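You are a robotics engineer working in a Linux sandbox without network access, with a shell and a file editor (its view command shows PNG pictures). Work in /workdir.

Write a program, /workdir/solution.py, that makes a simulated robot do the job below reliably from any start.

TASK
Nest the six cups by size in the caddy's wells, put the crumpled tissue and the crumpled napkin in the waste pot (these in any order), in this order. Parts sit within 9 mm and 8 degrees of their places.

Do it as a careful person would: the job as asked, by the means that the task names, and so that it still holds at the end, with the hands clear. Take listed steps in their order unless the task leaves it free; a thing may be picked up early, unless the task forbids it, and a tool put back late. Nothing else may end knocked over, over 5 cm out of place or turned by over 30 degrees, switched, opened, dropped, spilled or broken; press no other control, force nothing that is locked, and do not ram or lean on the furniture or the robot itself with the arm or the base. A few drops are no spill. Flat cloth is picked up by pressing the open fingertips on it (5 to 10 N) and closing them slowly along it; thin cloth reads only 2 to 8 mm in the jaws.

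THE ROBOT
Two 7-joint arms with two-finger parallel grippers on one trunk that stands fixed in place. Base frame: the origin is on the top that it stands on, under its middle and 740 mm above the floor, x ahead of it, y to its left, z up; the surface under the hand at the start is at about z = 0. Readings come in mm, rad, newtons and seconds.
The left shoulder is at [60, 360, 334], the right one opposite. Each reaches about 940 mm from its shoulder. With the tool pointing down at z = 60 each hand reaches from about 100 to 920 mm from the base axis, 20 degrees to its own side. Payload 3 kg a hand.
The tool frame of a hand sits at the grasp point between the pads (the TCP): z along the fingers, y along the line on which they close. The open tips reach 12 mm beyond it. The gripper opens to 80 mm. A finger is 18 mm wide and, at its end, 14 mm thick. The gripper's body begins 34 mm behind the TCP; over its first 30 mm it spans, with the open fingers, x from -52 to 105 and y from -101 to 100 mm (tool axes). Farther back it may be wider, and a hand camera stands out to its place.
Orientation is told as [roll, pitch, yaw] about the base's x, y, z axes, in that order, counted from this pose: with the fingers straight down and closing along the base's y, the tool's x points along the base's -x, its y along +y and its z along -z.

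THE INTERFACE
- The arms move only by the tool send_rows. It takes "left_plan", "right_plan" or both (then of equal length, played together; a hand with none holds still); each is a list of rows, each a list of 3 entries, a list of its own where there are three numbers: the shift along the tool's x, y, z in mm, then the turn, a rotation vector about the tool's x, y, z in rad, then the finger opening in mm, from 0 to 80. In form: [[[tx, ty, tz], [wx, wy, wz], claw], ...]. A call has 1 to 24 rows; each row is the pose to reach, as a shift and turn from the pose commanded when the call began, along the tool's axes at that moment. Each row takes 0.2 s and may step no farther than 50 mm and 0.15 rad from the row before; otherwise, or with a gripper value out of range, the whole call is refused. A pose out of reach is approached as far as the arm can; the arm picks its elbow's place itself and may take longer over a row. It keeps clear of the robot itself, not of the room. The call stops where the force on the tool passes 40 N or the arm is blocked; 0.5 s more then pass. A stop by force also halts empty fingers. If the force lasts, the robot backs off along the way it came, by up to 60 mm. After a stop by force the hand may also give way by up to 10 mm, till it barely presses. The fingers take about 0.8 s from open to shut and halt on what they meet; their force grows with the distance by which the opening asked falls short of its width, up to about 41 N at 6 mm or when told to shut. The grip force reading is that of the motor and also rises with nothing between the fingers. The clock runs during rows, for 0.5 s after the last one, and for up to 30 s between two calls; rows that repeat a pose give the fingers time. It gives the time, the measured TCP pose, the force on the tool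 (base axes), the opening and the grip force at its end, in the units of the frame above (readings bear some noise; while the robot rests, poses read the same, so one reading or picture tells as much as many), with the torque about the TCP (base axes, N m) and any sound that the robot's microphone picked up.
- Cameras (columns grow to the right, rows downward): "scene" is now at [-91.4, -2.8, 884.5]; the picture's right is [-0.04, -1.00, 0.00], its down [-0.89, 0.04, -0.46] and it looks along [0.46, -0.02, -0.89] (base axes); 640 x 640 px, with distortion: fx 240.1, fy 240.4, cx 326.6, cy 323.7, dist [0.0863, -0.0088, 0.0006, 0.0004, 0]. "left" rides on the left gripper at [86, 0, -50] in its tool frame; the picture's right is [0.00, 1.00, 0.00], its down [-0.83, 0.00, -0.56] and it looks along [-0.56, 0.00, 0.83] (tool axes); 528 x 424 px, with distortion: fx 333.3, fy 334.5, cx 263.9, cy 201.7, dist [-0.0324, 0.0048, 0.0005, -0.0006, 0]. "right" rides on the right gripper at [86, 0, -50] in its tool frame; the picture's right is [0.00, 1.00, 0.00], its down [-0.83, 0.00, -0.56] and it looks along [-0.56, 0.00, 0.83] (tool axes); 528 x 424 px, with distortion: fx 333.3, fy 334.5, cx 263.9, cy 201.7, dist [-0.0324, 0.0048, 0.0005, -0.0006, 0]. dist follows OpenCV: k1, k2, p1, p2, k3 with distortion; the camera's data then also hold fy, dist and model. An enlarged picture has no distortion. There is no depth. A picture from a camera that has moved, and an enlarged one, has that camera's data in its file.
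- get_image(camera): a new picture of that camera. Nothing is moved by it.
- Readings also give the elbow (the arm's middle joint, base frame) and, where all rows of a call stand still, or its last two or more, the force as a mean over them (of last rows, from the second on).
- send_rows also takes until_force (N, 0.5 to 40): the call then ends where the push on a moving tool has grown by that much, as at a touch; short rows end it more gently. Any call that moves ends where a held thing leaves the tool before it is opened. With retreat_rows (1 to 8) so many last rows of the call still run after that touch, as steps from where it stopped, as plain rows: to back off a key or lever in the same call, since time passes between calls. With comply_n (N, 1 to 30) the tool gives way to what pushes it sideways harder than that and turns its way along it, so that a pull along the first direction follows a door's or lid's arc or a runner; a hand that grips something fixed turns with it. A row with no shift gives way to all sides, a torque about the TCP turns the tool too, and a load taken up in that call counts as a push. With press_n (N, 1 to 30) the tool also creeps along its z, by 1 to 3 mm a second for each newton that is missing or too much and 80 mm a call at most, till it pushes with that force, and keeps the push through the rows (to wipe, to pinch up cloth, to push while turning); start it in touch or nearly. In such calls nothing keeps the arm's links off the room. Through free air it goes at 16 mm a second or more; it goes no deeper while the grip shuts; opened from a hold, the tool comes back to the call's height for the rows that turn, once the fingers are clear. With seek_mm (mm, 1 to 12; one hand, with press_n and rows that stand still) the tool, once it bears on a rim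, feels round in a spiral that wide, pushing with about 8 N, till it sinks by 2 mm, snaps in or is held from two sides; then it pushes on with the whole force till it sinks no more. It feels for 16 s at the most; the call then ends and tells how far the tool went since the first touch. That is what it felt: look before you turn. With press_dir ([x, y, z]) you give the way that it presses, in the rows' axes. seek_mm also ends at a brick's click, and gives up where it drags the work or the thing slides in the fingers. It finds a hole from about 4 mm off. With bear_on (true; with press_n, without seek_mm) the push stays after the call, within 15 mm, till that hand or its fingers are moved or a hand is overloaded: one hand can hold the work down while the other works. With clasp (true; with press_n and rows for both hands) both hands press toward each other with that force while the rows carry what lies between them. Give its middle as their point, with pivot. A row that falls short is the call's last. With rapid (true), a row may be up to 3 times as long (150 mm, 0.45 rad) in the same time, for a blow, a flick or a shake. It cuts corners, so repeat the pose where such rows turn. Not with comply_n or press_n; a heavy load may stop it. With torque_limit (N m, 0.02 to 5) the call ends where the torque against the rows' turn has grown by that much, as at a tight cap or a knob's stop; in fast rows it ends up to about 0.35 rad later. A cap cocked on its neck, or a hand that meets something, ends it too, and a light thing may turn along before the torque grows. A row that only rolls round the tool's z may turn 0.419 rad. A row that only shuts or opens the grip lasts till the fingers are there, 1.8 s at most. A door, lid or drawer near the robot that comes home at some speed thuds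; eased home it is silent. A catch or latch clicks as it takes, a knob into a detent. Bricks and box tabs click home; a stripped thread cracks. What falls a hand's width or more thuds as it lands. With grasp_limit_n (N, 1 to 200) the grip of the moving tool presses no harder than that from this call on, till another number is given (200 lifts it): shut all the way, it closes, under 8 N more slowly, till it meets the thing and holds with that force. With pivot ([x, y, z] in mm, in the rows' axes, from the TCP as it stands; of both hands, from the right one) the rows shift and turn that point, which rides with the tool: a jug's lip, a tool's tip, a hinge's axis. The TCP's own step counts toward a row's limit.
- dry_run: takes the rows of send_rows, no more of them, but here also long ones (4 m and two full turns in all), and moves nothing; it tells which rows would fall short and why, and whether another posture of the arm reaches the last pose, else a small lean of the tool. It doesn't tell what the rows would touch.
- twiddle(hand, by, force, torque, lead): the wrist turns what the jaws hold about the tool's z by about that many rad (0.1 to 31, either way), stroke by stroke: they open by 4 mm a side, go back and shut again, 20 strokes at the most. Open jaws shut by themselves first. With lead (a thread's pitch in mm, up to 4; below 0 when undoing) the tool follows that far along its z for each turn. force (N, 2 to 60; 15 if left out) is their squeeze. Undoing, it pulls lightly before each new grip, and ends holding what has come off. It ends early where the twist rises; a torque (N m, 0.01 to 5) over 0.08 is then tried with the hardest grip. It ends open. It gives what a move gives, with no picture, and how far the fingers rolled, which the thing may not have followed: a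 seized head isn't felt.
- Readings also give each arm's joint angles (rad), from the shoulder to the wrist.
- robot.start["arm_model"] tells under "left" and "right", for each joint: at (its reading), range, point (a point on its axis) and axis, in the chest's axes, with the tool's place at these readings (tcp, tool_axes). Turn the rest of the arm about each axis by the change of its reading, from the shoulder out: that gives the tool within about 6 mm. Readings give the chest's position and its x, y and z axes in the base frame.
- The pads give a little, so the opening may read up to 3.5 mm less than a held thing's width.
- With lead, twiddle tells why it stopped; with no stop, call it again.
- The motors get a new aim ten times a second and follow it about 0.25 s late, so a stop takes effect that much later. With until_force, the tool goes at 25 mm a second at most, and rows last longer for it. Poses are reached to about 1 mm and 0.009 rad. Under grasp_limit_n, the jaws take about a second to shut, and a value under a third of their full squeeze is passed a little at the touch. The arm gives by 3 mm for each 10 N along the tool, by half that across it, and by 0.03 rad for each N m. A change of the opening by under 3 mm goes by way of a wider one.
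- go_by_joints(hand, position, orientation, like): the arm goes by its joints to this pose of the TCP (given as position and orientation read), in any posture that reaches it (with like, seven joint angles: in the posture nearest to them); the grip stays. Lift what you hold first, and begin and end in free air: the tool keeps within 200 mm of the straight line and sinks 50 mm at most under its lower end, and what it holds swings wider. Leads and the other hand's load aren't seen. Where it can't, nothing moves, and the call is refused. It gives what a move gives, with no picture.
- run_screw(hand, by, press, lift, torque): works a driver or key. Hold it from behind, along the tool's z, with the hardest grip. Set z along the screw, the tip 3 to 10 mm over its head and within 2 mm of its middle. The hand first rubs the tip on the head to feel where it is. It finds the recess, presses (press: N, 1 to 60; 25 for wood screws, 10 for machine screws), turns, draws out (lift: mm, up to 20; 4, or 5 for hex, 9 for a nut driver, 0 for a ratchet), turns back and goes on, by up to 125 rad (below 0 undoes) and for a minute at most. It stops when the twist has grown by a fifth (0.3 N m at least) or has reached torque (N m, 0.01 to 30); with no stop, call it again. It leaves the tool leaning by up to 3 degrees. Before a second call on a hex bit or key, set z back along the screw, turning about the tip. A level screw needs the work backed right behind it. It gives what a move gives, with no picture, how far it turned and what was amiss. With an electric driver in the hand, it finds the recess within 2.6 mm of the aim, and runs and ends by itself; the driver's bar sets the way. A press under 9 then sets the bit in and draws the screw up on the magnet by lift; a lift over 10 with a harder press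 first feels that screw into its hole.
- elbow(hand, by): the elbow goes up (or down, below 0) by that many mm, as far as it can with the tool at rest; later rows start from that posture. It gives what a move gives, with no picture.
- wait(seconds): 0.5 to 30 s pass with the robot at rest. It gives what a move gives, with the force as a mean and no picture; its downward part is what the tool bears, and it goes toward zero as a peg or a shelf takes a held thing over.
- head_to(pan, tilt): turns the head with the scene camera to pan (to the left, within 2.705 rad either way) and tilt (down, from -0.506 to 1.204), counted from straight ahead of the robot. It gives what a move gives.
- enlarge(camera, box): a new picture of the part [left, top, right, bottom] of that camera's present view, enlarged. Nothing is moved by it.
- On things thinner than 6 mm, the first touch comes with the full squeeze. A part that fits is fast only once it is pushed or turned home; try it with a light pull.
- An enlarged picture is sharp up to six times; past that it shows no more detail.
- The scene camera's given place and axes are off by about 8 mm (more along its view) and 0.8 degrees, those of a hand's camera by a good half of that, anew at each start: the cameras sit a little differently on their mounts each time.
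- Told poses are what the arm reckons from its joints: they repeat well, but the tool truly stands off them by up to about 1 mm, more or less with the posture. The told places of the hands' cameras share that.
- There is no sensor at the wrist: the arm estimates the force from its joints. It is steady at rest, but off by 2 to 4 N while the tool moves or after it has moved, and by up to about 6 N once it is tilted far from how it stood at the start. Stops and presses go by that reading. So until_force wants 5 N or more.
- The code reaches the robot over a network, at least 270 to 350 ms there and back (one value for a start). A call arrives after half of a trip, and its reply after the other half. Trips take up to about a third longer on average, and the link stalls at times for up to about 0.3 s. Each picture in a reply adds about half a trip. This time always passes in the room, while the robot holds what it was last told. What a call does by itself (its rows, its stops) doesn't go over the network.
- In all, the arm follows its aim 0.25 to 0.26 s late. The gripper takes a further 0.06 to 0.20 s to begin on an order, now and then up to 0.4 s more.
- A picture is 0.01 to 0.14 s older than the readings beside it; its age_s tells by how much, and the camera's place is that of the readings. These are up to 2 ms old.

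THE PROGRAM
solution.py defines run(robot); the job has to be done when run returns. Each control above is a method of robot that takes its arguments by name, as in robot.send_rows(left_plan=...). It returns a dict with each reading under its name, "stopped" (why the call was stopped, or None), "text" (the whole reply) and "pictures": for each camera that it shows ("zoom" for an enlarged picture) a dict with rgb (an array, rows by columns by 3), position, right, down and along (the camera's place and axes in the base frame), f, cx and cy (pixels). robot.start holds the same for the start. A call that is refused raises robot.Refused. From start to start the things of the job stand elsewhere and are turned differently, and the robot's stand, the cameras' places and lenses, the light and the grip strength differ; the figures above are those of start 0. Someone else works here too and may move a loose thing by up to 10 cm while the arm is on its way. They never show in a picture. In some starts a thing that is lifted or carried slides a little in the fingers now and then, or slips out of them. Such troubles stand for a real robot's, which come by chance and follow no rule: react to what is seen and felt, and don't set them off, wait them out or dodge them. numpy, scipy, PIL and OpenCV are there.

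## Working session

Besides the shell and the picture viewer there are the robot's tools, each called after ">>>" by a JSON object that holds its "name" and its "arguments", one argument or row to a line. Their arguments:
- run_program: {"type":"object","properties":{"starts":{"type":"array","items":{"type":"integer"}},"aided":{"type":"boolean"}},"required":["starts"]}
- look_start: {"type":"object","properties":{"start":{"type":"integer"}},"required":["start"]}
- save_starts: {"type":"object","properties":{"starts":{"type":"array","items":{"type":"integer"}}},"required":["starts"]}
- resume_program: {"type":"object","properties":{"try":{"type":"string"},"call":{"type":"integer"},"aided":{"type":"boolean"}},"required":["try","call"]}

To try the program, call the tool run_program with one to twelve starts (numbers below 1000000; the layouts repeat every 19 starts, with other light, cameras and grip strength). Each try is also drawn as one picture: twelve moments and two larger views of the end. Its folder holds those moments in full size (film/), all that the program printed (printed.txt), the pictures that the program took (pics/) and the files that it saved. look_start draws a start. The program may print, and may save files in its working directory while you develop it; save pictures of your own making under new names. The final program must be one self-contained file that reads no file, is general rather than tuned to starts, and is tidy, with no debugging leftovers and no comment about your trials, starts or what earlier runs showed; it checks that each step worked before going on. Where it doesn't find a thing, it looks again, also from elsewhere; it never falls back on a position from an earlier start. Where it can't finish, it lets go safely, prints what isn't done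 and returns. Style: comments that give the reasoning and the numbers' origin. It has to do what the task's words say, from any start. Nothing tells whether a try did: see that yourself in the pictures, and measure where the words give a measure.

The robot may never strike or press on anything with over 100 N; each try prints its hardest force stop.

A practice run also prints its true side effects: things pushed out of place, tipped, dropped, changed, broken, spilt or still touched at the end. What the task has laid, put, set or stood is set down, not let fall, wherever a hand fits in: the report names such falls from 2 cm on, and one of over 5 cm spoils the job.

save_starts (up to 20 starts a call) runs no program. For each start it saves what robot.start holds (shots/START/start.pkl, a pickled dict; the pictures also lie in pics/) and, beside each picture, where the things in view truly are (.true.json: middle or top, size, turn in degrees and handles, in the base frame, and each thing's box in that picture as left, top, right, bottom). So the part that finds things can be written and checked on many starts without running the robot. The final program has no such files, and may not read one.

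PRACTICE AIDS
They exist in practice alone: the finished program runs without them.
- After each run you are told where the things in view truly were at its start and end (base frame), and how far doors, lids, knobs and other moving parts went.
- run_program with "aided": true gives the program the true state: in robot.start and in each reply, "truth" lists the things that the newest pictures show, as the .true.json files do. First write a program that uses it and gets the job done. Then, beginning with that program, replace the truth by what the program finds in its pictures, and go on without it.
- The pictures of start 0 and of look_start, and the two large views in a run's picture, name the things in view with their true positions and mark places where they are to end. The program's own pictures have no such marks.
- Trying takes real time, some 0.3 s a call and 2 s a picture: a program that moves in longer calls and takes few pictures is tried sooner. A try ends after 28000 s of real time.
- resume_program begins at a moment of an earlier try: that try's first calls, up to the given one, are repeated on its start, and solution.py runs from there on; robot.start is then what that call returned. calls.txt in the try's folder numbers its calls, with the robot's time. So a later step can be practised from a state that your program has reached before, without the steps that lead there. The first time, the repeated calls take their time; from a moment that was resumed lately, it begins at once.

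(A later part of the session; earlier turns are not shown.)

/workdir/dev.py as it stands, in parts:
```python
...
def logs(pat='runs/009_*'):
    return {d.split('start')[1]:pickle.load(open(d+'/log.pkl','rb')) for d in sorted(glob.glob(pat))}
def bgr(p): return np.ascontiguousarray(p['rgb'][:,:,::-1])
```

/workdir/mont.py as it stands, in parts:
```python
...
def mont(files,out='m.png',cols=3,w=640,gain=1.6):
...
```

View /workdir/m.png

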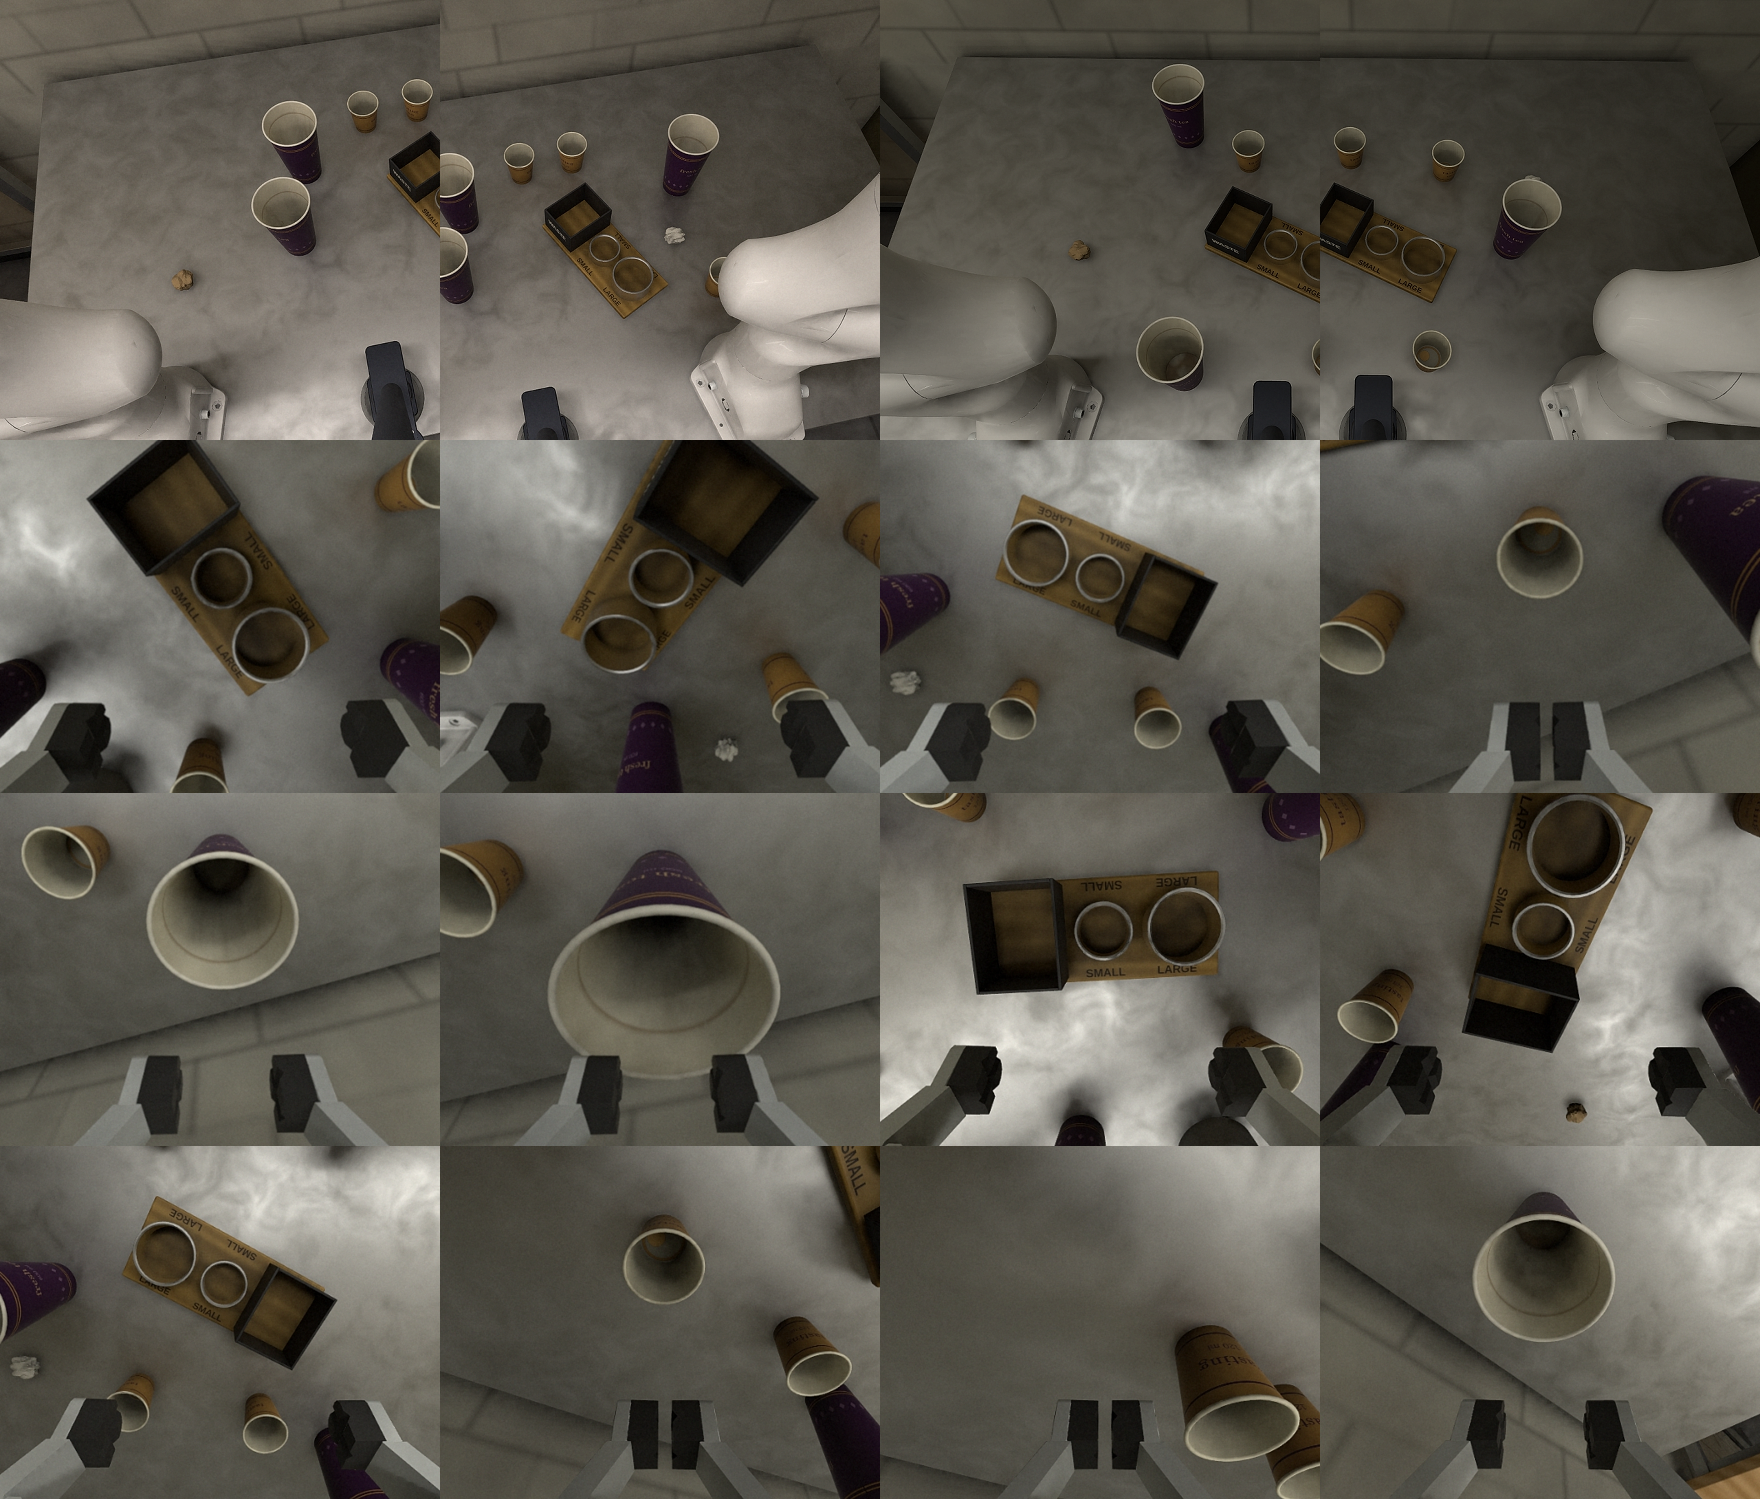

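```bash
cd /workdir; ls; ls runs; cat src/a_head.py; cat src/b_tmp.py; cat src/d_arm.py; cat dev.py; cat geo.py; cat mont.py
```

```text
dev.py
exp_base.py
geo.py
m.png
mont.py
pics
runs
shots
solution.py
src
start0
t1.py
t2.py
002_start0
003_start0
004_start9
005_start9
006_start0
007_start0
008_start5
009_start11
009_start16
009_start24
009_start32
009_start46
009_start6
"""Nest the six cups by size in the caddy's wells, then put the two paper wads in its waste pot.

Each thing is handled in one round: survey the table with the head camera, choose an arm and hand
poses that are clear and in reach, look again with the hand camera from close by, pick, carry, set
down by touch, and check the result in a picture.

A large cup (93 mm) is wider than the jaws (80 mm), and a finger outside a cup would land on the
rim of the cup below it. So cups are held from inside, on the backs of the spread fingers.
The small cups go first, because the large stack would leave the hand no room over the small well.

Lengths are in mm and angles in rad, in the base frame unless noted.
"""
from dataclasses import dataclass, field

import cv2
import numpy as np
from scipy.ndimage import gaussian_filter1d
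from scipy.optimize import least_squares
from scipy.spatial.transform import Rotation

def wrap(angle):
    return (angle + np.pi) % (2 * np.pi) - np.pi
def turn_z(angle):
    c, s = np.cos(angle), np.sin(angle)
    return np.array([[c, -s, 0], [s, c, 0], [0, 0, 1.0]])
def unit(angle):
    return np.array([np.cos(angle), np.sin(angle)])

# ---------------------------------------------------------------------------------------------
# Moving the arms
# ---------------------------------------------------------------------------------------------

DOWN = np.diag([-1.0, 1.0, -1.0])   # tool axes at orientation [0, 0, 0]
SIDE = {"left": 1.0, "right": -1.0}
CAMERA_PLACE = np.array([86.0, 0.0, -50.0])   # in the tool frame
CAMERA_SLANT = 0.595   # the hand camera's axis off the tool's z, toward the fingers
WRIST_BACK, WRIST_OFFSET = 207.0, 88.0   # from the arm model: TCP to wrist axis, and its side step


@dataclass
class Pose:
    """A TCP pose: fingers down, turned by yaw (not wrapped, so that the wrist's winding is kept),
    then leaned about a level axis of the base frame."""
    at: np.ndarray
    yaw: float
    lean: np.ndarray = field(default_factory=lambda: np.zeros(3))

    @property
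    def axes(self):
        return Rotation.from_rotvec(self.lean).as_matrix() @ turn_z(self.yaw) @ DOWN

    def moved(self, at):
        return Pose(np.array(at, float), self.yaw, self.lean)

    def at_height(self, z):
        return self.moved([self.at[0], self.at[1], z])

    def toward(self, other, share):
        return Pose(self.at + share * (other.at - self.at), self.yaw + share * (other.yaw - self.yaw),
                    self.lean + share * (other.lean - self.lean))


def leaning(heading, angle):
    """The lean that tips the wrist by angle toward the given heading."""
    return angle * np.array([-np.sin(heading), np.cos(heading), 0.0])


class Arm:
    def __init__(self, robot, name):
        self.robot, self.name, self.side = robot, name, SIDE[name]
        self.chest = np.array(robot.start["chest position"])
        self.shoulder = self.chest + robot.start["arm_model"][name]["point"][0]
        self.model = robot.start["arm_model"][name]
        self.reply = robot.start
        self.opening = 80.0
        self.aim = Pose(np.zeros(3), 0.0)
        self.aim = self.measured()
        self.facing = None

    def reading(self, what):
        return np.array(self.reply[f"{self.name}_{what}"])

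    @property
    def gap(self):
        return float(self.reading("finger_gap"))

    def measured(self):
        axes = Rotation.from_euler("xyz", self.reading("orientation")).as_matrix()
        axis = np.cross([0, 0, 1.0], axes[:, 2])
        lean = axis * np.arctan2(np.linalg.norm(axis), axes[2, 2]) / max(np.linalg.norm(axis), 1e-9)
        level = Rotation.from_rotvec(-lean).as_matrix() @ axes
        yaw = self.aim.yaw + wrap(np.arctan2(level[1, 0], level[0, 0]) - self.aim.yaw)
        return Pose(self.reading("position"), yaw, lean)

    def chain(self, joints):
        """The seven joints' places and the TCP, and the tool's axes, at these joint angles."""
        turn, shift, places = np.eye(3), self.chest, []
        for angle, at, point, axis in zip(joints, self.model["at"], self.model["point"], self.model["axis"]):
            places.append(turn @ point + shift)
            turn = turn @ Rotation.from_rotvec((angle - at) * np.array(axis)).as_matrix()
            shift = places[-1] - turn @ point
        places.append(turn @ self.model["tcp"] + shift)
        return np.array(places), turn @ np.array(self.model["tool_axes"]).T

    def bearing(self, at):
        return np.arctan2(at[1] - self.shoulder[1], at[0] - self.shoulder[0])

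    def wound(self, at, yaw):
        """The same yaw, wound into the last joint's range, whose middle is 45 degrees inward."""
        middle = self.bearing(at) - self.side * np.pi / 4
        return middle + wrap(yaw - middle)

    def strain(self, pose):
        """A rough cost of a pose for this arm, infinite where it is plainly out of reach.
        It only ranks candidates; dry_run has the last word."""
        axis = pose.axes[:, 2]
        out = pose.at - WRIST_BACK * axis - self.shoulder
        across = out - (out @ axis) * axis
        span = np.linalg.norm(out - WRIST_OFFSET * across / np.linalg.norm(across))
        twist = abs(pose.yaw - self.bearing(pose.at) + self.side * np.pi / 4)
        # The elbow's range lets shoulder and wrist be 213 to 719 apart; the last joint turns 2.86.
        if not 205 < span < 716 or twist > 2.9:
            return np.inf
        return max(0, 290 - span) / 25 + max(0, span - 640) / 25 + max(0, twist - 1.6) ** 2

    def rows(self, poses):
        axes = self.aim.axes
        return [[(axes.T @ (pose.at - self.aim.at)).tolist(),
                 Rotation.from_matrix(axes.T @ pose.axes).as_rotvec().tolist(), self.opening]
                for pose in poses]

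    def between(self, start, goal, share):
        """A pose on the straight way, pushed outward where that would cut in toward the shoulder."""
        pose = start.toward(goal, share)
        least = min(330.0, *(np.linalg.norm((p.at - self.shoulder)[:2]) for p in (start, goal)))
        out = (pose.at - self.shoulder)[:2]
        pose.at[:2] += out * max(0.0, least / np.linalg.norm(out) - 1)
        return pose

    def can(self, *goals):
        """Whether the arm can follow these poses from where it is."""
        poses, last = [], self.aim
        for goal in goals:
            count = 1 + int(max(np.linalg.norm((goal.at - last.at)[:2]) / 200, abs(goal.yaw - last.yaw) / 1.4))
            poses += [self.between(last, goal, (i + 1) / count) for i in range(count)]
            last = goal
        try:
            reply = self.robot.dry_run(**{f"{self.name}_plan": self.rows(poses)})
        except self.robot.Refused:
            return False
        return "fall short" not in reply["text"]

    def send(self, poses, **options):
        """Play one call's rows. True if the tool got to the last of them."""
        self.facing = None
        self.reply = self.robot.send_rows(**{f"{self.name}_plan": self.rows(poses)}, **options)
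        self.aim = poses[-1]
        now = self.measured()
        arrived = (not self.reply["stopped"] and np.linalg.norm(now.at - self.aim.at) < 6
                   and abs(now.yaw - self.aim.yaw) + np.linalg.norm(now.lean - self.aim.lean) < 0.06)
        # Rows count from the commanded pose, which is not reported. After a stop it is the measured
        # one; otherwise half of the difference is taken over, so that no offset can build up.
        self.aim = self.aim.toward(now, 0.5) if arrived else now
        return arrived

    def go(self, goal, step=45.0, **options):
        """Move to a pose, easing in and out. True if it got there without a stop."""
        start = self.aim
        turn = abs(goal.yaw - start.yaw) + np.linalg.norm(goal.lean - start.lean)
        way = np.array([self.between(start, goal, share).at for share in np.linspace(0, 1, 21)])
        length = 20 * np.linalg.norm(np.diff(way, axis=0), axis=1).max()
        count = int(max(length / step, turn / 0.135)) + 1   # a row may go 50 mm and 0.15 rad
        shares = np.cumsum([0.4] + [1.0] * count + [0.4] if count > 1 else [1.0])
        poses = [self.between(start, goal, share) for share in shares / shares[-1]]
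        return all(self.send(poses[i:i + 24], **options) for i in range(0, len(poses), 24))

    def fingers(self, opening, **options):
        self.opening = float(np.clip(opening, 0, 80))
        aim = self.aim
        if self.send([aim], **options):
            self.aim = aim


    def park(self, facing=None):
        """Stand the upper arm upright, with the hand high and swung outward: clear of the head
        camera's view and of the other arm. Joints 1 and 3 then share an axis, so the shoulder's
        wide housing can be turned to show its slim side toward the heading `facing`."""
        outward = self.side * 0.55
        facing = outward if facing is None else float(np.clip(facing, -1.5, 1.5))
        if self.facing is not None and abs(facing - self.facing) < 0.15:
            return
        # The wrist joint differs with the facing, as a move to the very same pose is skipped.
        joints = [-self.side * facing, 0.0, -self.side * (outward - facing), 1.55, 0.0, 1.59, 0.5 * facing]
        places, axes = self.chain(joints)
        if self.aim.at[2] < 300:   # a move by joints may sink by 50 mm
            self.go(self.aim.at_height(300))
        self.reply = self.robot.go_by_joints(
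            hand=self.name, position=places[-1].tolist(), like=joints,
            orientation=Rotation.from_matrix(axes @ DOWN).as_euler("xyz").tolist())
        self.aim.yaw = outward
        self.aim, self.facing = self.measured(), facing

    def viewpoint(self, target, yaw, slant, height):
        """The pose at that height from which the hand camera sees target, slant off the vertical."""
        pose = Pose(np.zeros(3), yaw, leaning(yaw, CAMERA_SLANT - slant))
        camera = pose.axes @ CAMERA_PLACE
        reach = (height + camera[2] - target[2]) * np.tan(slant - 0.1)   # a little above the fingers
        return pose.moved([*(target[:2] - camera[:2] - reach * unit(yaw)), height])

import pickle,glob,numpy as np,cv2,mont
def logs(pat='runs/009_*'):
    return {d.split('start')[1]:pickle.load(open(d+'/log.pkl','rb')) for d in sorted(glob.glob(pat))}
def bgr(p): return np.ascontiguousarray(p['rgb'][:,:,::-1])
import json,cv2,numpy as np
from scipy.spatial.transform import Rotation as Rot
def load(f):
    d=json.load(open(f+'.json')); d['rgb']=cv2.imread(f+'.png')[:,:,::-1].copy(); return d
def proj(d,P,delta=None):
    R=np.array([d['right'],d['down'],d['along']]); q=(np.asarray(P,float)-d['position'])@R.T
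    if delta is not None: q=Rot.from_rotvec(delta[3:]).apply(q-delta[:3])
    x=q[...,0]/q[...,2]; y=q[...,1]/q[...,2]
    if 'dist' in d:
        k1,k2,p1,p2,k3=d['dist']; r2=x*x+y*y; s=1+k1*r2+k2*r2*r2
        x,y=x*s+2*p1*x*y+p2*(r2+2*x*x),y*s+p1*(r2+2*y*y)+2*p2*x*y
    return np.stack([d['cx']+d['f']*x,d['cy']+d.get('fy',d['f'])*y],-1)
import sys,cv2,numpy as np
def mont(files,out='m.png',cols=3,w=640,gain=1.6):
    ims=[]
    for f in files:
        im=cv2.imread(f) if isinstance(f,str) else f
        s=w/im.shape[1]; im=cv2.resize(im,None,fx=s,fy=s,interpolation=cv2.INTER_CUBIC)
        im=np.clip(im*float(gain),0,255).astype(np.uint8)
        if isinstance(f,str): cv2.putText(im,f.split('/')[-1][:-4],(4,14),0,.5,(0,255,255),1)
        ims.append(im)
    rows=[]
    for i in range(0,len(ims),cols):
        r=ims[i:i+cols]; h=max(x.shape[0] for x in r)
        R=np.zeros((h,w*cols,3),np.uint8)
        for j,x in enumerate(r): R[:x.shape[0],j*w:j*w+x.shape[1]]=x[:,:w]
        rows.append(R)
    cv2.imwrite(out,np.vstack(rows))
if __name__=='__main__':
    mont(sys.argv[3:],cols=int(sys.argv[1]),w=int(sys.argv[2]))
```

```bash
cd /workdir; cat src/lay.py; cat solution.py | tail -120; cat shots/0/*.true.json | head -60; ls shots/0 shots/0/pics
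```

```text
LAY = [[('caddy', 268.0, 17.0, -105.0), ('small', 232.0, -232.0, 120.0), ('small', 483.0, 203.0, -9.0), ('small', 417.0, -82.0, -69.0), ('large', 273.0, 249.0, 168.0), ('large', 445.0, 329.0, 38.0), ('large', 427.0, -258.0, -11.0), ('tissue', 282.0, -323.0, 74.0), ('waste', 247.0, -61.0, -105.0), ('napkin', 263.0, 416.0, -51.0)], [('caddy', 325.0, -100.0, -90.0), ('small', 167.0, -220.0, 20.0), ('small', 591.0, -97.0, 71.0), ('small', 444.0, -240.0, -76.0), ('large', 163.0, 124.0, -160.0), ('large', 533.0, 105.0, 142.0), ('large', 340.0, -310.0, -84.0), ('tissue', 310.0, -413.0, 25.0), ('waste', 325.0, -181.0, -90.0), ('napkin', 298.0, 326.0, 133.0)], [('caddy', 314.0, -122.0, -94.0), ('small', 191.0, -242.0, -31.0), ('small', 532.0, -53.0, 80.0), ('small', 442.0, -85.0, -173.0), ('large', 208.0, 155.0, 44.0), ('large', 475.0, 122.0, 106.0), ('large', 488.0, -292.0, 83.0), ('tissue', 352.0, -359.0, -58.0), ('waste', 308.0, -203.0, -94.0), ('napkin', 387.0, 287.0, -100.0)], [('caddy', 278.0, -61.0, -103.0), ('small', 356.0, -318.0, 103.0), ('small', 419.0, -111.0, 69.0), ('small', 525.0, -75.0, -83.0), ('large', 130.0, 159.0, -41.0), ('large', 473.0, 106.0, -110.0), ('large', 502.0, -288.0, -4.0), ('tissue', 263.0, -433.0, 112.0), ('waste', 260.0, -140.0, -103.0), ('napkin', 401.0, 310.0, 35.0)], [('caddy', 312.0, -26.0, -114.0), ('small', 111.0, -125.0, 1.0), ('small', 557.0, -3.0, -108.0), ('small', 513.0, -135.0, 75.0), ('large', 132.0, 98.0, 74.0), ('large', 502.0, 182.0, -177.0), ('large', 394.0, -298.0, -29.0), ('tissue', 256.0, -205.0, -140.0), ('waste', 279.0, -100.0, -114.0), ('napkin', 233.0, 301.0, -124.0)], [('caddy', 186.0, -82.0, -176.0), ('small', 110.0, -220.0, 123.0), ('small', 388.0, -30.0, -132.0), ('small', 459.0, -134.0, 111.0), ('large',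 294.0, 131.0, -64.0), ('large', 484.0, 158.0, 151.0), ('large', 354.0, -257.0, 164.0), ('tissue', 210.0, -266.0, 164.0), ('waste', 105.0, -87.0, -176.0), ('napkin', 215.0, 268.0, 54.0)], [('caddy', 321.0, -12.0, 64.0), ('small', 122.0, -90.0, 176.0), ('small', 513.0, 49.0, -127.0), ('small', 486.0, -134.0, 34.0), ('large', 106.0, 141.0, -134.0), ('large', 577.0, 172.0, 170.0), ('large', 332.0, -246.0, 146.0), ('tissue', 456.0, -302.0, 78.0), ('waste', 357.0, 61.0, 64.0), ('napkin', 314.0, 346.0, -117.0)], [('caddy', 283.0, 4.0, -94.0), ('small', 164.0, -144.0, -69.0), ('small', 427.0, -52.0, -99.0), ('small', 531.0, -14.0, -152.0), ('large', 198.0, 239.0, -61.0), ('large', 631.0, 148.0, -40.0), ('large', 434.0, -255.0, -18.0), ('tissue', 287.0, -258.0, -148.0), ('waste', 277.0, -76.0, -94.0), ('napkin', 509.0, 236.0, 122.0)], [('caddy', 263.0, 58.0, -88.0), ('small', 272.0, -239.0, -179.0), ('small', 413.0, 139.0, -71.0), ('small', 408.0, -85.0, 35.0), ('large', 229.0, 326.0, -122.0), ('large', 471.0, 274.0, -89.0), ('large', 392.0, -212.0, 92.0), ('tissue', 258.0, -335.0, 167.0), ('waste', 266.0, -23.0, -88.0), ('napkin', 360.0, 298.0, 112.0)], [('caddy', 227.0, -39.0, -94.0), ('small', 246.0, -251.0, 82.0), ('small', 599.0, 18.0, -10.0), ('small', 395.0, -7.0, -177.0), ('large', 331.0, 190.0, 168.0), ('large', 516.0, 264.0, 152.0), ('large', 417.0, -206.0, -99.0), ('tissue', 378.0, -348.0, 72.0), ('waste', 222.0, -119.0, -94.0), ('napkin', 366.0, 322.0, 118.0)], [('caddy', 366.0, -40.0, -87.0), ('small', 343.0, -313.0, 10.0), ('small', 552.0, 0.0, 81.0), ('small', 542.0, -96.0, 168.0), ('large', 206.0, 187.0, 51.0), ('large', 544.0, 176.0, -158.0), ('large', 471.0, -281.0, 58.0), ('tissue', 211.0, -308.0, -74.0), ('waste', 370.0, -121.0, -87.0), ('napkin', 405.0, 281.0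, -145.0)], [('caddy', 293.0, 50.0, -93.0), ('small', 151.0, -154.0, 28.0), ('small', 477.0, 50.0, 132.0), ('small', 495.0, -171.0, 106.0), ('large', 355.0, 306.0, -111.0), ('large', 579.0, 200.0, -122.0), ('large', 384.0, -171.0, 95.0), ('tissue', 435.0, -353.0, 149.0), ('waste', 289.0, -31.0, -93.0), ('napkin', 344.0, 429.0, -90.0)], [('caddy', 260.0, -37.0, 42.0), ('small', 182.0, -237.0, 68.0), ('small', 600.0, 14.0, 149.0), ('small', 478.0, 11.0, -113.0), ('large', 195.0, 250.0, 151.0), ('large', 346.0, 179.0, -163.0), ('large', 364.0, -316.0, 149.0), ('tissue', 232.0, -329.0, -153.0), ('waste', 319.0, 18.0, 42.0), ('napkin', 426.0, 335.0, -103.0)], [('caddy', 269.0, 72.0, -82.0), ('small', 296.0, -134.0, -157.0), ('small', 582.0, 77.0, -138.0), ('small', 467.0, -5.0, -154.0), ('large', 217.0, 298.0, -127.0), ('large', 517.0, 225.0, 176.0), ('large', 506.0, -152.0, -30.0), ('tissue', 302.0, -294.0, 112.0), ('waste', 280.0, -8.0, -82.0), ('napkin', 387.0, 411.0, -141.0)], [('caddy', 231.0, -133.0, -36.0), ('small', 224.0, -341.0, 109.0), ('small', 469.0, -69.0, -145.0), ('small', 569.0, -144.0, 97.0), ('large', 329.0, 111.0, -176.0), ('large', 570.0, 113.0, -99.0), ('large', 443.0, -308.0, 109.0), ('tissue', 437.0, -421.0, 63.0), ('waste', 296.0, -181.0, -36.0), ('napkin', 356.0, 299.0, -36.0)], [('caddy', 201.0, 43.0, 22.0), ('small', 189.0, -162.0, -175.0), ('small', 531.0, 61.0, 26.0), ('small', 425.0, -2.0, -105.0), ('large', 292.0, 288.0, -108.0), ('large', 511.0, 219.0, -83.0), ('large', 465.0, -253.0, 67.0), ('tissue', 193.0, -263.0, 140.0), ('waste', 276.0, 73.0, 22.0), ('napkin', 322.0, 447.0, -49.0)], [('caddy', 329.0, -171.0, 27.0), ('small', 223.0, -368.0, -145.0), ('small', 549.0, -47.0, -104.0), ('small', 555.0, -155.0, 136.0), ('large', 316.0, 115.0, 143.0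), ('large', 463.0, 85.0, -92.0), ('large', 464.0, -359.0, 18.0), ('tissue', 342.0, -318.0, 76.0), ('waste', 402.0, -135.0, 27.0), ('napkin', 278.0, 326.0, 128.0)], [('caddy', 250.0, -13.0, -90.0), ('small', 264.0, -269.0, -131.0), ('small', 389.0, 78.0, 80.0), ('small', 426.0, -93.0, -105.0), ('large', 143.0, 216.0, -38.0), ('large', 280.0, 220.0, -88.0), ('large', 390.0, -243.0, 144.0), ('tissue', 404.0, -361.0, 156.0), ('waste', 250.0, -94.0, -90.0), ('napkin', 457.0, 344.0, -39.0)], [('caddy', 338.0, -95.0, -92.0), ('small', 212.0, -207.0, 157.0), ('small', 475.0, -57.0, 112.0), ('small', 496.0, -241.0, 142.0), ('large', 317.0, 146.0, -74.0), ('large', 631.0, -39.0, 22.0), ('large', 481.0, -393.0, -49.0), ('tissue', 316.0, -350.0, 171.0), ('waste', 336.0, -176.0, -92.0), ('napkin', 276.0, 315.0, 140.0)]]
        # The elbow's range lets shoulder and wrist be 213 to 719 apart; the last joint turns 2.86.
        if not 205 < span < 716 or twist > 2.9:
            return np.inf
        return max(0, 290 - span) / 25 + max(0, span - 640) / 25 + max(0, twist - 1.6) ** 2

    def rows(self, poses):
        axes = self.aim.axes
        return [[(axes.T @ (pose.at - self.aim.at)).tolist(),
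                 Rotation.from_matrix(axes.T @ pose.axes).as_rotvec().tolist(), self.opening]
                for pose in poses]

    def between(self, start, goal, share):
        """A pose on the straight way, pushed outward where that would cut in toward the shoulder."""
        pose = start.toward(goal, share)
        least = min(330.0, *(np.linalg.norm((p.at - self.shoulder)[:2]) for p in (start, goal)))
        out = (pose.at - self.shoulder)[:2]
        pose.at[:2] += out * max(0.0, least / np.linalg.norm(out) - 1)
        return pose

    def can(self, *goals):
        """Whether the arm can follow these poses from where it is."""
        poses, last = [], self.aim
        for goal in goals:
            count = 1 + int(max(np.linalg.norm((goal.at - last.at)[:2]) / 200, abs(goal.yaw - last.yaw) / 1.4))
            poses += [self.between(last, goal, (i + 1) / count) for i in range(count)]
            last = goal
        try:
            reply = self.robot.dry_run(**{f"{self.name}_plan": self.rows(poses)})
        except self.robot.Refused:
            return False
        return "fall short" not in reply["text"]

    def send(self, poses, **options):
        """Play one call's rows. True if the tool got to the last of them."""
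        self.facing = None
        self.reply = self.robot.send_rows(**{f"{self.name}_plan": self.rows(poses)}, **options)
        self.aim = poses[-1]
        now = self.measured()
        arrived = (not self.reply["stopped"] and np.linalg.norm(now.at - self.aim.at) < 6
                   and abs(now.yaw - self.aim.yaw) + np.linalg.norm(now.lean - self.aim.lean) < 0.06)
        # Rows count from the commanded pose, which is not reported. After a stop it is the measured
        # one; otherwise half of the difference is taken over, so that no offset can build up.
        self.aim = self.aim.toward(now, 0.5) if arrived else now
        return arrived

    def go(self, goal, step=45.0, **options):
        """Move to a pose, easing in and out. True if it got there without a stop."""
        start = self.aim
        turn = abs(goal.yaw - start.yaw) + np.linalg.norm(goal.lean - start.lean)
        way = np.array([self.between(start, goal, share).at for share in np.linspace(0, 1, 21)])
        length = 20 * np.linalg.norm(np.diff(way, axis=0), axis=1).max()
        count = int(max(length / step, turn / 0.135)) + 1   # a row may go 50 mm and 0.15 rad
        shares = np.cumsum([0.4] + [1.0] * count + [0.4] if count > 1 else [1.0])
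        poses = [self.between(start, goal, share) for share in shares / shares[-1]]
        return all(self.send(poses[i:i + 24], **options) for i in range(0, len(poses), 24))

    def fingers(self, opening, **options):
        self.opening = float(np.clip(opening, 0, 80))
        aim = self.aim
        if self.send([aim], **options):
            self.aim = aim


    def park(self, facing=None):
        """Stand the upper arm upright, with the hand high and swung outward: clear of the head
        camera's view and of the other arm. Joints 1 and 3 then share an axis, so the shoulder's
        wide housing can be turned to show its slim side toward the heading `facing`."""
        outward = self.side * 0.55
        facing = outward if facing is None else float(np.clip(facing, -1.5, 1.5))
        if self.facing is not None and abs(facing - self.facing) < 0.15:
            return
        # The wrist joint differs with the facing, as a move to the very same pose is skipped.
        joints = [-self.side * facing, 0.0, -self.side * (outward - facing), 1.55, 0.0, 1.59, 0.5 * facing]
        places, axes = self.chain(joints)
        if self.aim.at[2] < 300:   # a move by joints may sink by 50 mm
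            self.go(self.aim.at_height(300))
        self.reply = self.robot.go_by_joints(
            hand=self.name, position=places[-1].tolist(), like=joints,
            orientation=Rotation.from_matrix(axes @ DOWN).as_euler("xyz").tolist())
        self.aim.yaw = outward
        self.aim, self.facing = self.measured(), facing

    def viewpoint(self, target, yaw, slant, height):
        """The pose at that height from which the hand camera sees target, slant off the vertical."""
        pose = Pose(np.zeros(3), yaw, leaning(yaw, CAMERA_SLANT - slant))
        camera = pose.axes @ CAMERA_PLACE
        reach = (height + camera[2] - target[2]) * np.tan(slant - 0.1)   # a little above the fingers
        return pose.moved([*(target[:2] - camera[:2] - reach * unit(yaw)), height])

import pickle
def run(robot):
    A={n:Arm(robot,n) for n in SIDE}; log=[]
    for a in A.values(): a.park(); print(a.reply[a.name+'_joint angles'],a.reply['time_s'])
    sc=robot.start['pictures']['scene']; ax=np.array([sc['right'],sc['down'],sc['along']])
    for sg in (1,-1):
        P=np.array([[x,sg*y,z] for x in (40,740) for y in (-70,560) for z in (0,120)])
        q=(P-sc['position'])@ax.T; q=q[:,:2]/q[:,2:]*sc['f']+[sc['cx'],sc['cy']]
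        r=robot.enlarge(camera='scene',box=[int(v) for v in (*q.min(0),*q.max(0))]); log.append(('scene',r['pictures']['zoom'],r['truth'],None))
    T=r['truth']+log[0][2]
    def shot(a,tag):
        r=robot.get_image(camera=a.name); log.append((a.name+' '+tag,r['pictures'][a.name],r['truth'],(a.measured().at,a.measured().axes,a.gap)))
    c=np.array([o for o in T if 'caddy' in o['name']][0]['centre'])
    for a in A.values():
        a.opening=80
        for rel,sl,z in ((-1.7,.15,230),(-.5,.55,215),(.9,.25,300)):
            p=a.viewpoint(c,a.bearing(c)+a.side*rel,sl,z)
            print(a.name,rel,a.strain(p),a.go(p),a.reply['time_s']); shot(a,'cal')
        for name,zs in (('small',(200,100)),('large',(260,190)),('crumpled',(200,110))):
            os_=[o for o in T if name in o['name'] and 310<np.hypot(*(o['centre']-a.shoulder)[:2])<760 and o['centre'][0]>220]
            if not os_: continue
            o=max(os_,key=lambda o:a.side*o['centre'][1]); at=np.array(o['centre'])
            tall=min(np.hypot(*(at-k['centre'])[:2]) for k in T if 'large' in k['name'])<170
            a.opening=4 if name=='small' else 30 if name=='large' else 64
            for z in zs+(zs[0],):
                if tall and z<180: continue
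                p=Pose(np.array([*at[:2],z]),a.bearing(at)) if name!='crumpled' else a.viewpoint(at,a.bearing(at),.3,z)
                a.go(p)
                if len(log)<2 or not (z==zs[0] and log[-1][0].endswith(name)): shot(a,name)
        a.park()
    pickle.dump(log,open('log.pkl','wb'))
shots/0:
pics
start.pkl

shots/0/pics:
000_left.json
000_left.png
000_left.true.json
000_right.json
000_right.png
000_right.true.json
000_scene.json
000_scene.png
000_scene.true.jsoncat: 'shots/0/*.true.json': No such file or directory
```

```bash
cd /workdir; cat shots/0/pics/000_scene.true.json | head -c 1500; echo; python3 -c "
import dev,numpy as np
L=dev.logs()
for k,v in L.items():
    print(k,[(t,p['rgb'].shape) for t,p,_,_ in v][:3], len(v))
t,p,tr,h=L['6'][0]
print({k:(v if k!='rgb' else v.shape) for k,v in p.items()})
t,p,tr,h=L['6'][2]
print({k:(v if k!='rgb' else v.shape) for k,v in p.items()})
print(tr)
import mont
mont.mont([dev.bgr(x[1]) for x in L['46']],cols=5,w=400)
"
```

```text
{"time_s": 0.0, "things": [{"name": "cup caddy", "centre": [268.0, 17.0, 35.0], "size": [250.0, 112.0, 69.0], "yaw": -105.0, "tilt": 0, "foot_top_z": [0.0, 69.0], "box": [286, 326, 355, 364]}, {"name": "small used cup", "centre": [232.0, -232.0, 34.0], "size": [62.0, 59.0, 68.0], "yaw": 120.0, "tilt": 0, "foot_top_z": [0.0, 68.0], "box": [380, 336, 398, 356]}, {"name": "small used cup", "centre": [483.0, 203.0, 34.0], "size": [62.0, 59.0, 68.0], "yaw": -9.0, "tilt": 0, "foot_top_z": [0.0, 68.0], "box": [266, 286, 281, 305]}, {"name": "small used cup", "centre": [417.0, -82.0, 34.0], "size": [62.0, 59.0, 68.0], "yaw": -69.0, "tilt": 0, "foot_top_z": [0.0, 68.0], "box": [336, 296, 352, 316]}, {"name": "large used cup", "centre": [273.0, 249.0, 78.0], "size": [93.0, 93.0, 155.0], "yaw": 168.0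, "tilt": 0, "foot_top_z": [0.0, 155.0], "box": [237, 318, 270, 354]}, {"name": "large used cup", "centre": [445.0, 329.0, 78.0], "size": [93.0, 93.0, 155.0], "yaw": 38.0, "tilt": 0, "foot_top_z": [0.0, 155.0], "box": [220, 278, 253, 316]}, {"name": "large used cup", "centre": [427.0, -258.0, 78.0], "size": [93.0, 93.0, 155.0], "yaw": -11.0, "tilt": 0, "foot_top_z": [0.0, 155.0], "box": [377, 275, 406, 313]}, {"name": "crumpled tissue", "centre": [282.0, -323.0, 14.0], "size": [41.0, 35.0, 27.0], "yaw": 74.0, "tilt": 0, "foot_top_z": [0.0, 28.0], "box": [402, 332, 413, 341]}, {"name": "waste pot", "top": [247.0, -61.0, 14.0], "size": [70.0, 90.0], "yaw": -105.0}, {"name": "crumpled napkin", 
11 [('scene', (640, 640, 3)), ('scene', (640, 640, 3)), ('left cal', (424, 528, 3))] 17
16 [('scene', (640, 640, 3)), ('scene', (640, 640, 3)), ('left cal', (424, 528, 3))] 18
24 [('scene', (640, 640, 3)), ('scene', (640, 640, 3)), ('left cal', (424, 528, 3))] 15
32 [('scene', (640, 640, 3)), ('scene', (640, 640, 3)), ('left cal', (424, 528, 3))] 17
46 [('scene', (640, 640, 3)), ('scene', (640, 640, 3)), ('left cal', (424, 528, 3))] 17
6 [('scene', (640, 640, 3)), ('scene', (640, 640, 3)), ('left cal', (424, 528, 3))] 16
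{'position': array([-91.8,   1.2, 884.1]), 'right': array([ 0.0165, -0.9999,  0.    ]), 'down': array([-0.889 , -0.0146, -0.4576]), 'along': array([ 0.4575,  0.0075, -0.8892]), 'f': 785.1, 'cx': 564.7, 'cy': 334.1, 'age_s': 0.04, 'rgb': (640, 640, 3)}
{'position': array([333.8,  -4.9, 312.9]), 'right': array([ 0.4661, -0.8847, -0.0032]), 'down': array([-0.874 , -0.4611,  0.1537]), 'along': array([-0.1374, -0.0689, -0.9881]), 'f': 333.3, 'cx': 263.9, 'cy': 201.7, 'fy': 334.5, 'dist': array([-0.0324,  0.0048,  0.0005, -0.0006,  0.    ]), 'model': 'radial', 'age_s': 0.033, 'rgb': (424, 528, 3)}
[{'name': 'cup caddy', 'centre': [321.0, -12.0, 35.0], 'size': [250.0, 112.0, 69.0], 'yaw': 64.0, 'tilt': 0, 'foot_top_z': [0.0, 69.0]}, {'name': 'small used cup', 'centre': [122.0, -90.0, 34.0], 'size': [62.0, 59.0, 68.0], 'yaw': 176.0, 'tilt': 0, 'foot_top_z': [0.0, 68.0]}, {'name': 'small used cup', 'centre': [513.0, 49.0, 34.0], 'size': [62.0, 59.0, 68.0], 'yaw': -127.0, 'tilt': 0, 'foot_top_z': [0.0, 68.0]}, {'name': 'small used cup', 'centre': [486.0, -134.0, 34.0], 'size': [62.0, 59.0, 68.0], 'yaw': 34.0, 'tilt': 0, 'foot_top_z': [0.0, 68.0]}, {'name': 'large used cup', 'centre': [106.0, 141.0, 78.0], 'size': [93.0, 93.0, 155.0], 'yaw': -134.0, 'tilt': 0, 'foot_top_z': [0.0, 155.0]}, {'name': 'large used cup', 'centre': [577.0, 172.0, 78.0], 'size': [93.0, 93.0, 155.0], 'yaw': 170.0, 'tilt': 0, 'foot_top_z': [0.0, 155.0]}, {'name': 'large used cup', 'centre': [332.0, -246.0, 78.0], 'size': [93.0, 93.0, 155.0], 'yaw': 146.0, 'tilt': 0, 'foot_top_z': [0.0, 155.0]}, {'name': 'crumpled tissue', 'centre': [456.0, -302.0, 14.0], 'size': [41.0, 35.0, 27.0], 'yaw': 78.0, 'tilt': 0, 'foot_top_z': [0.0, 28.0]}, {'name': 'waste pot', 'top': [357.0, 61.0, 14.0], 'size': [70.0, 90.0], 'yaw':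 64.0}, {'name': 'crumpled napkin', 'centre': [314.0, 346.0, 12.0], 'size': [39.0, 35.0, 24.0], 'yaw': -117.0, 'tilt': 0, 'foot_top_z': [0.0, 24.0]}]
```

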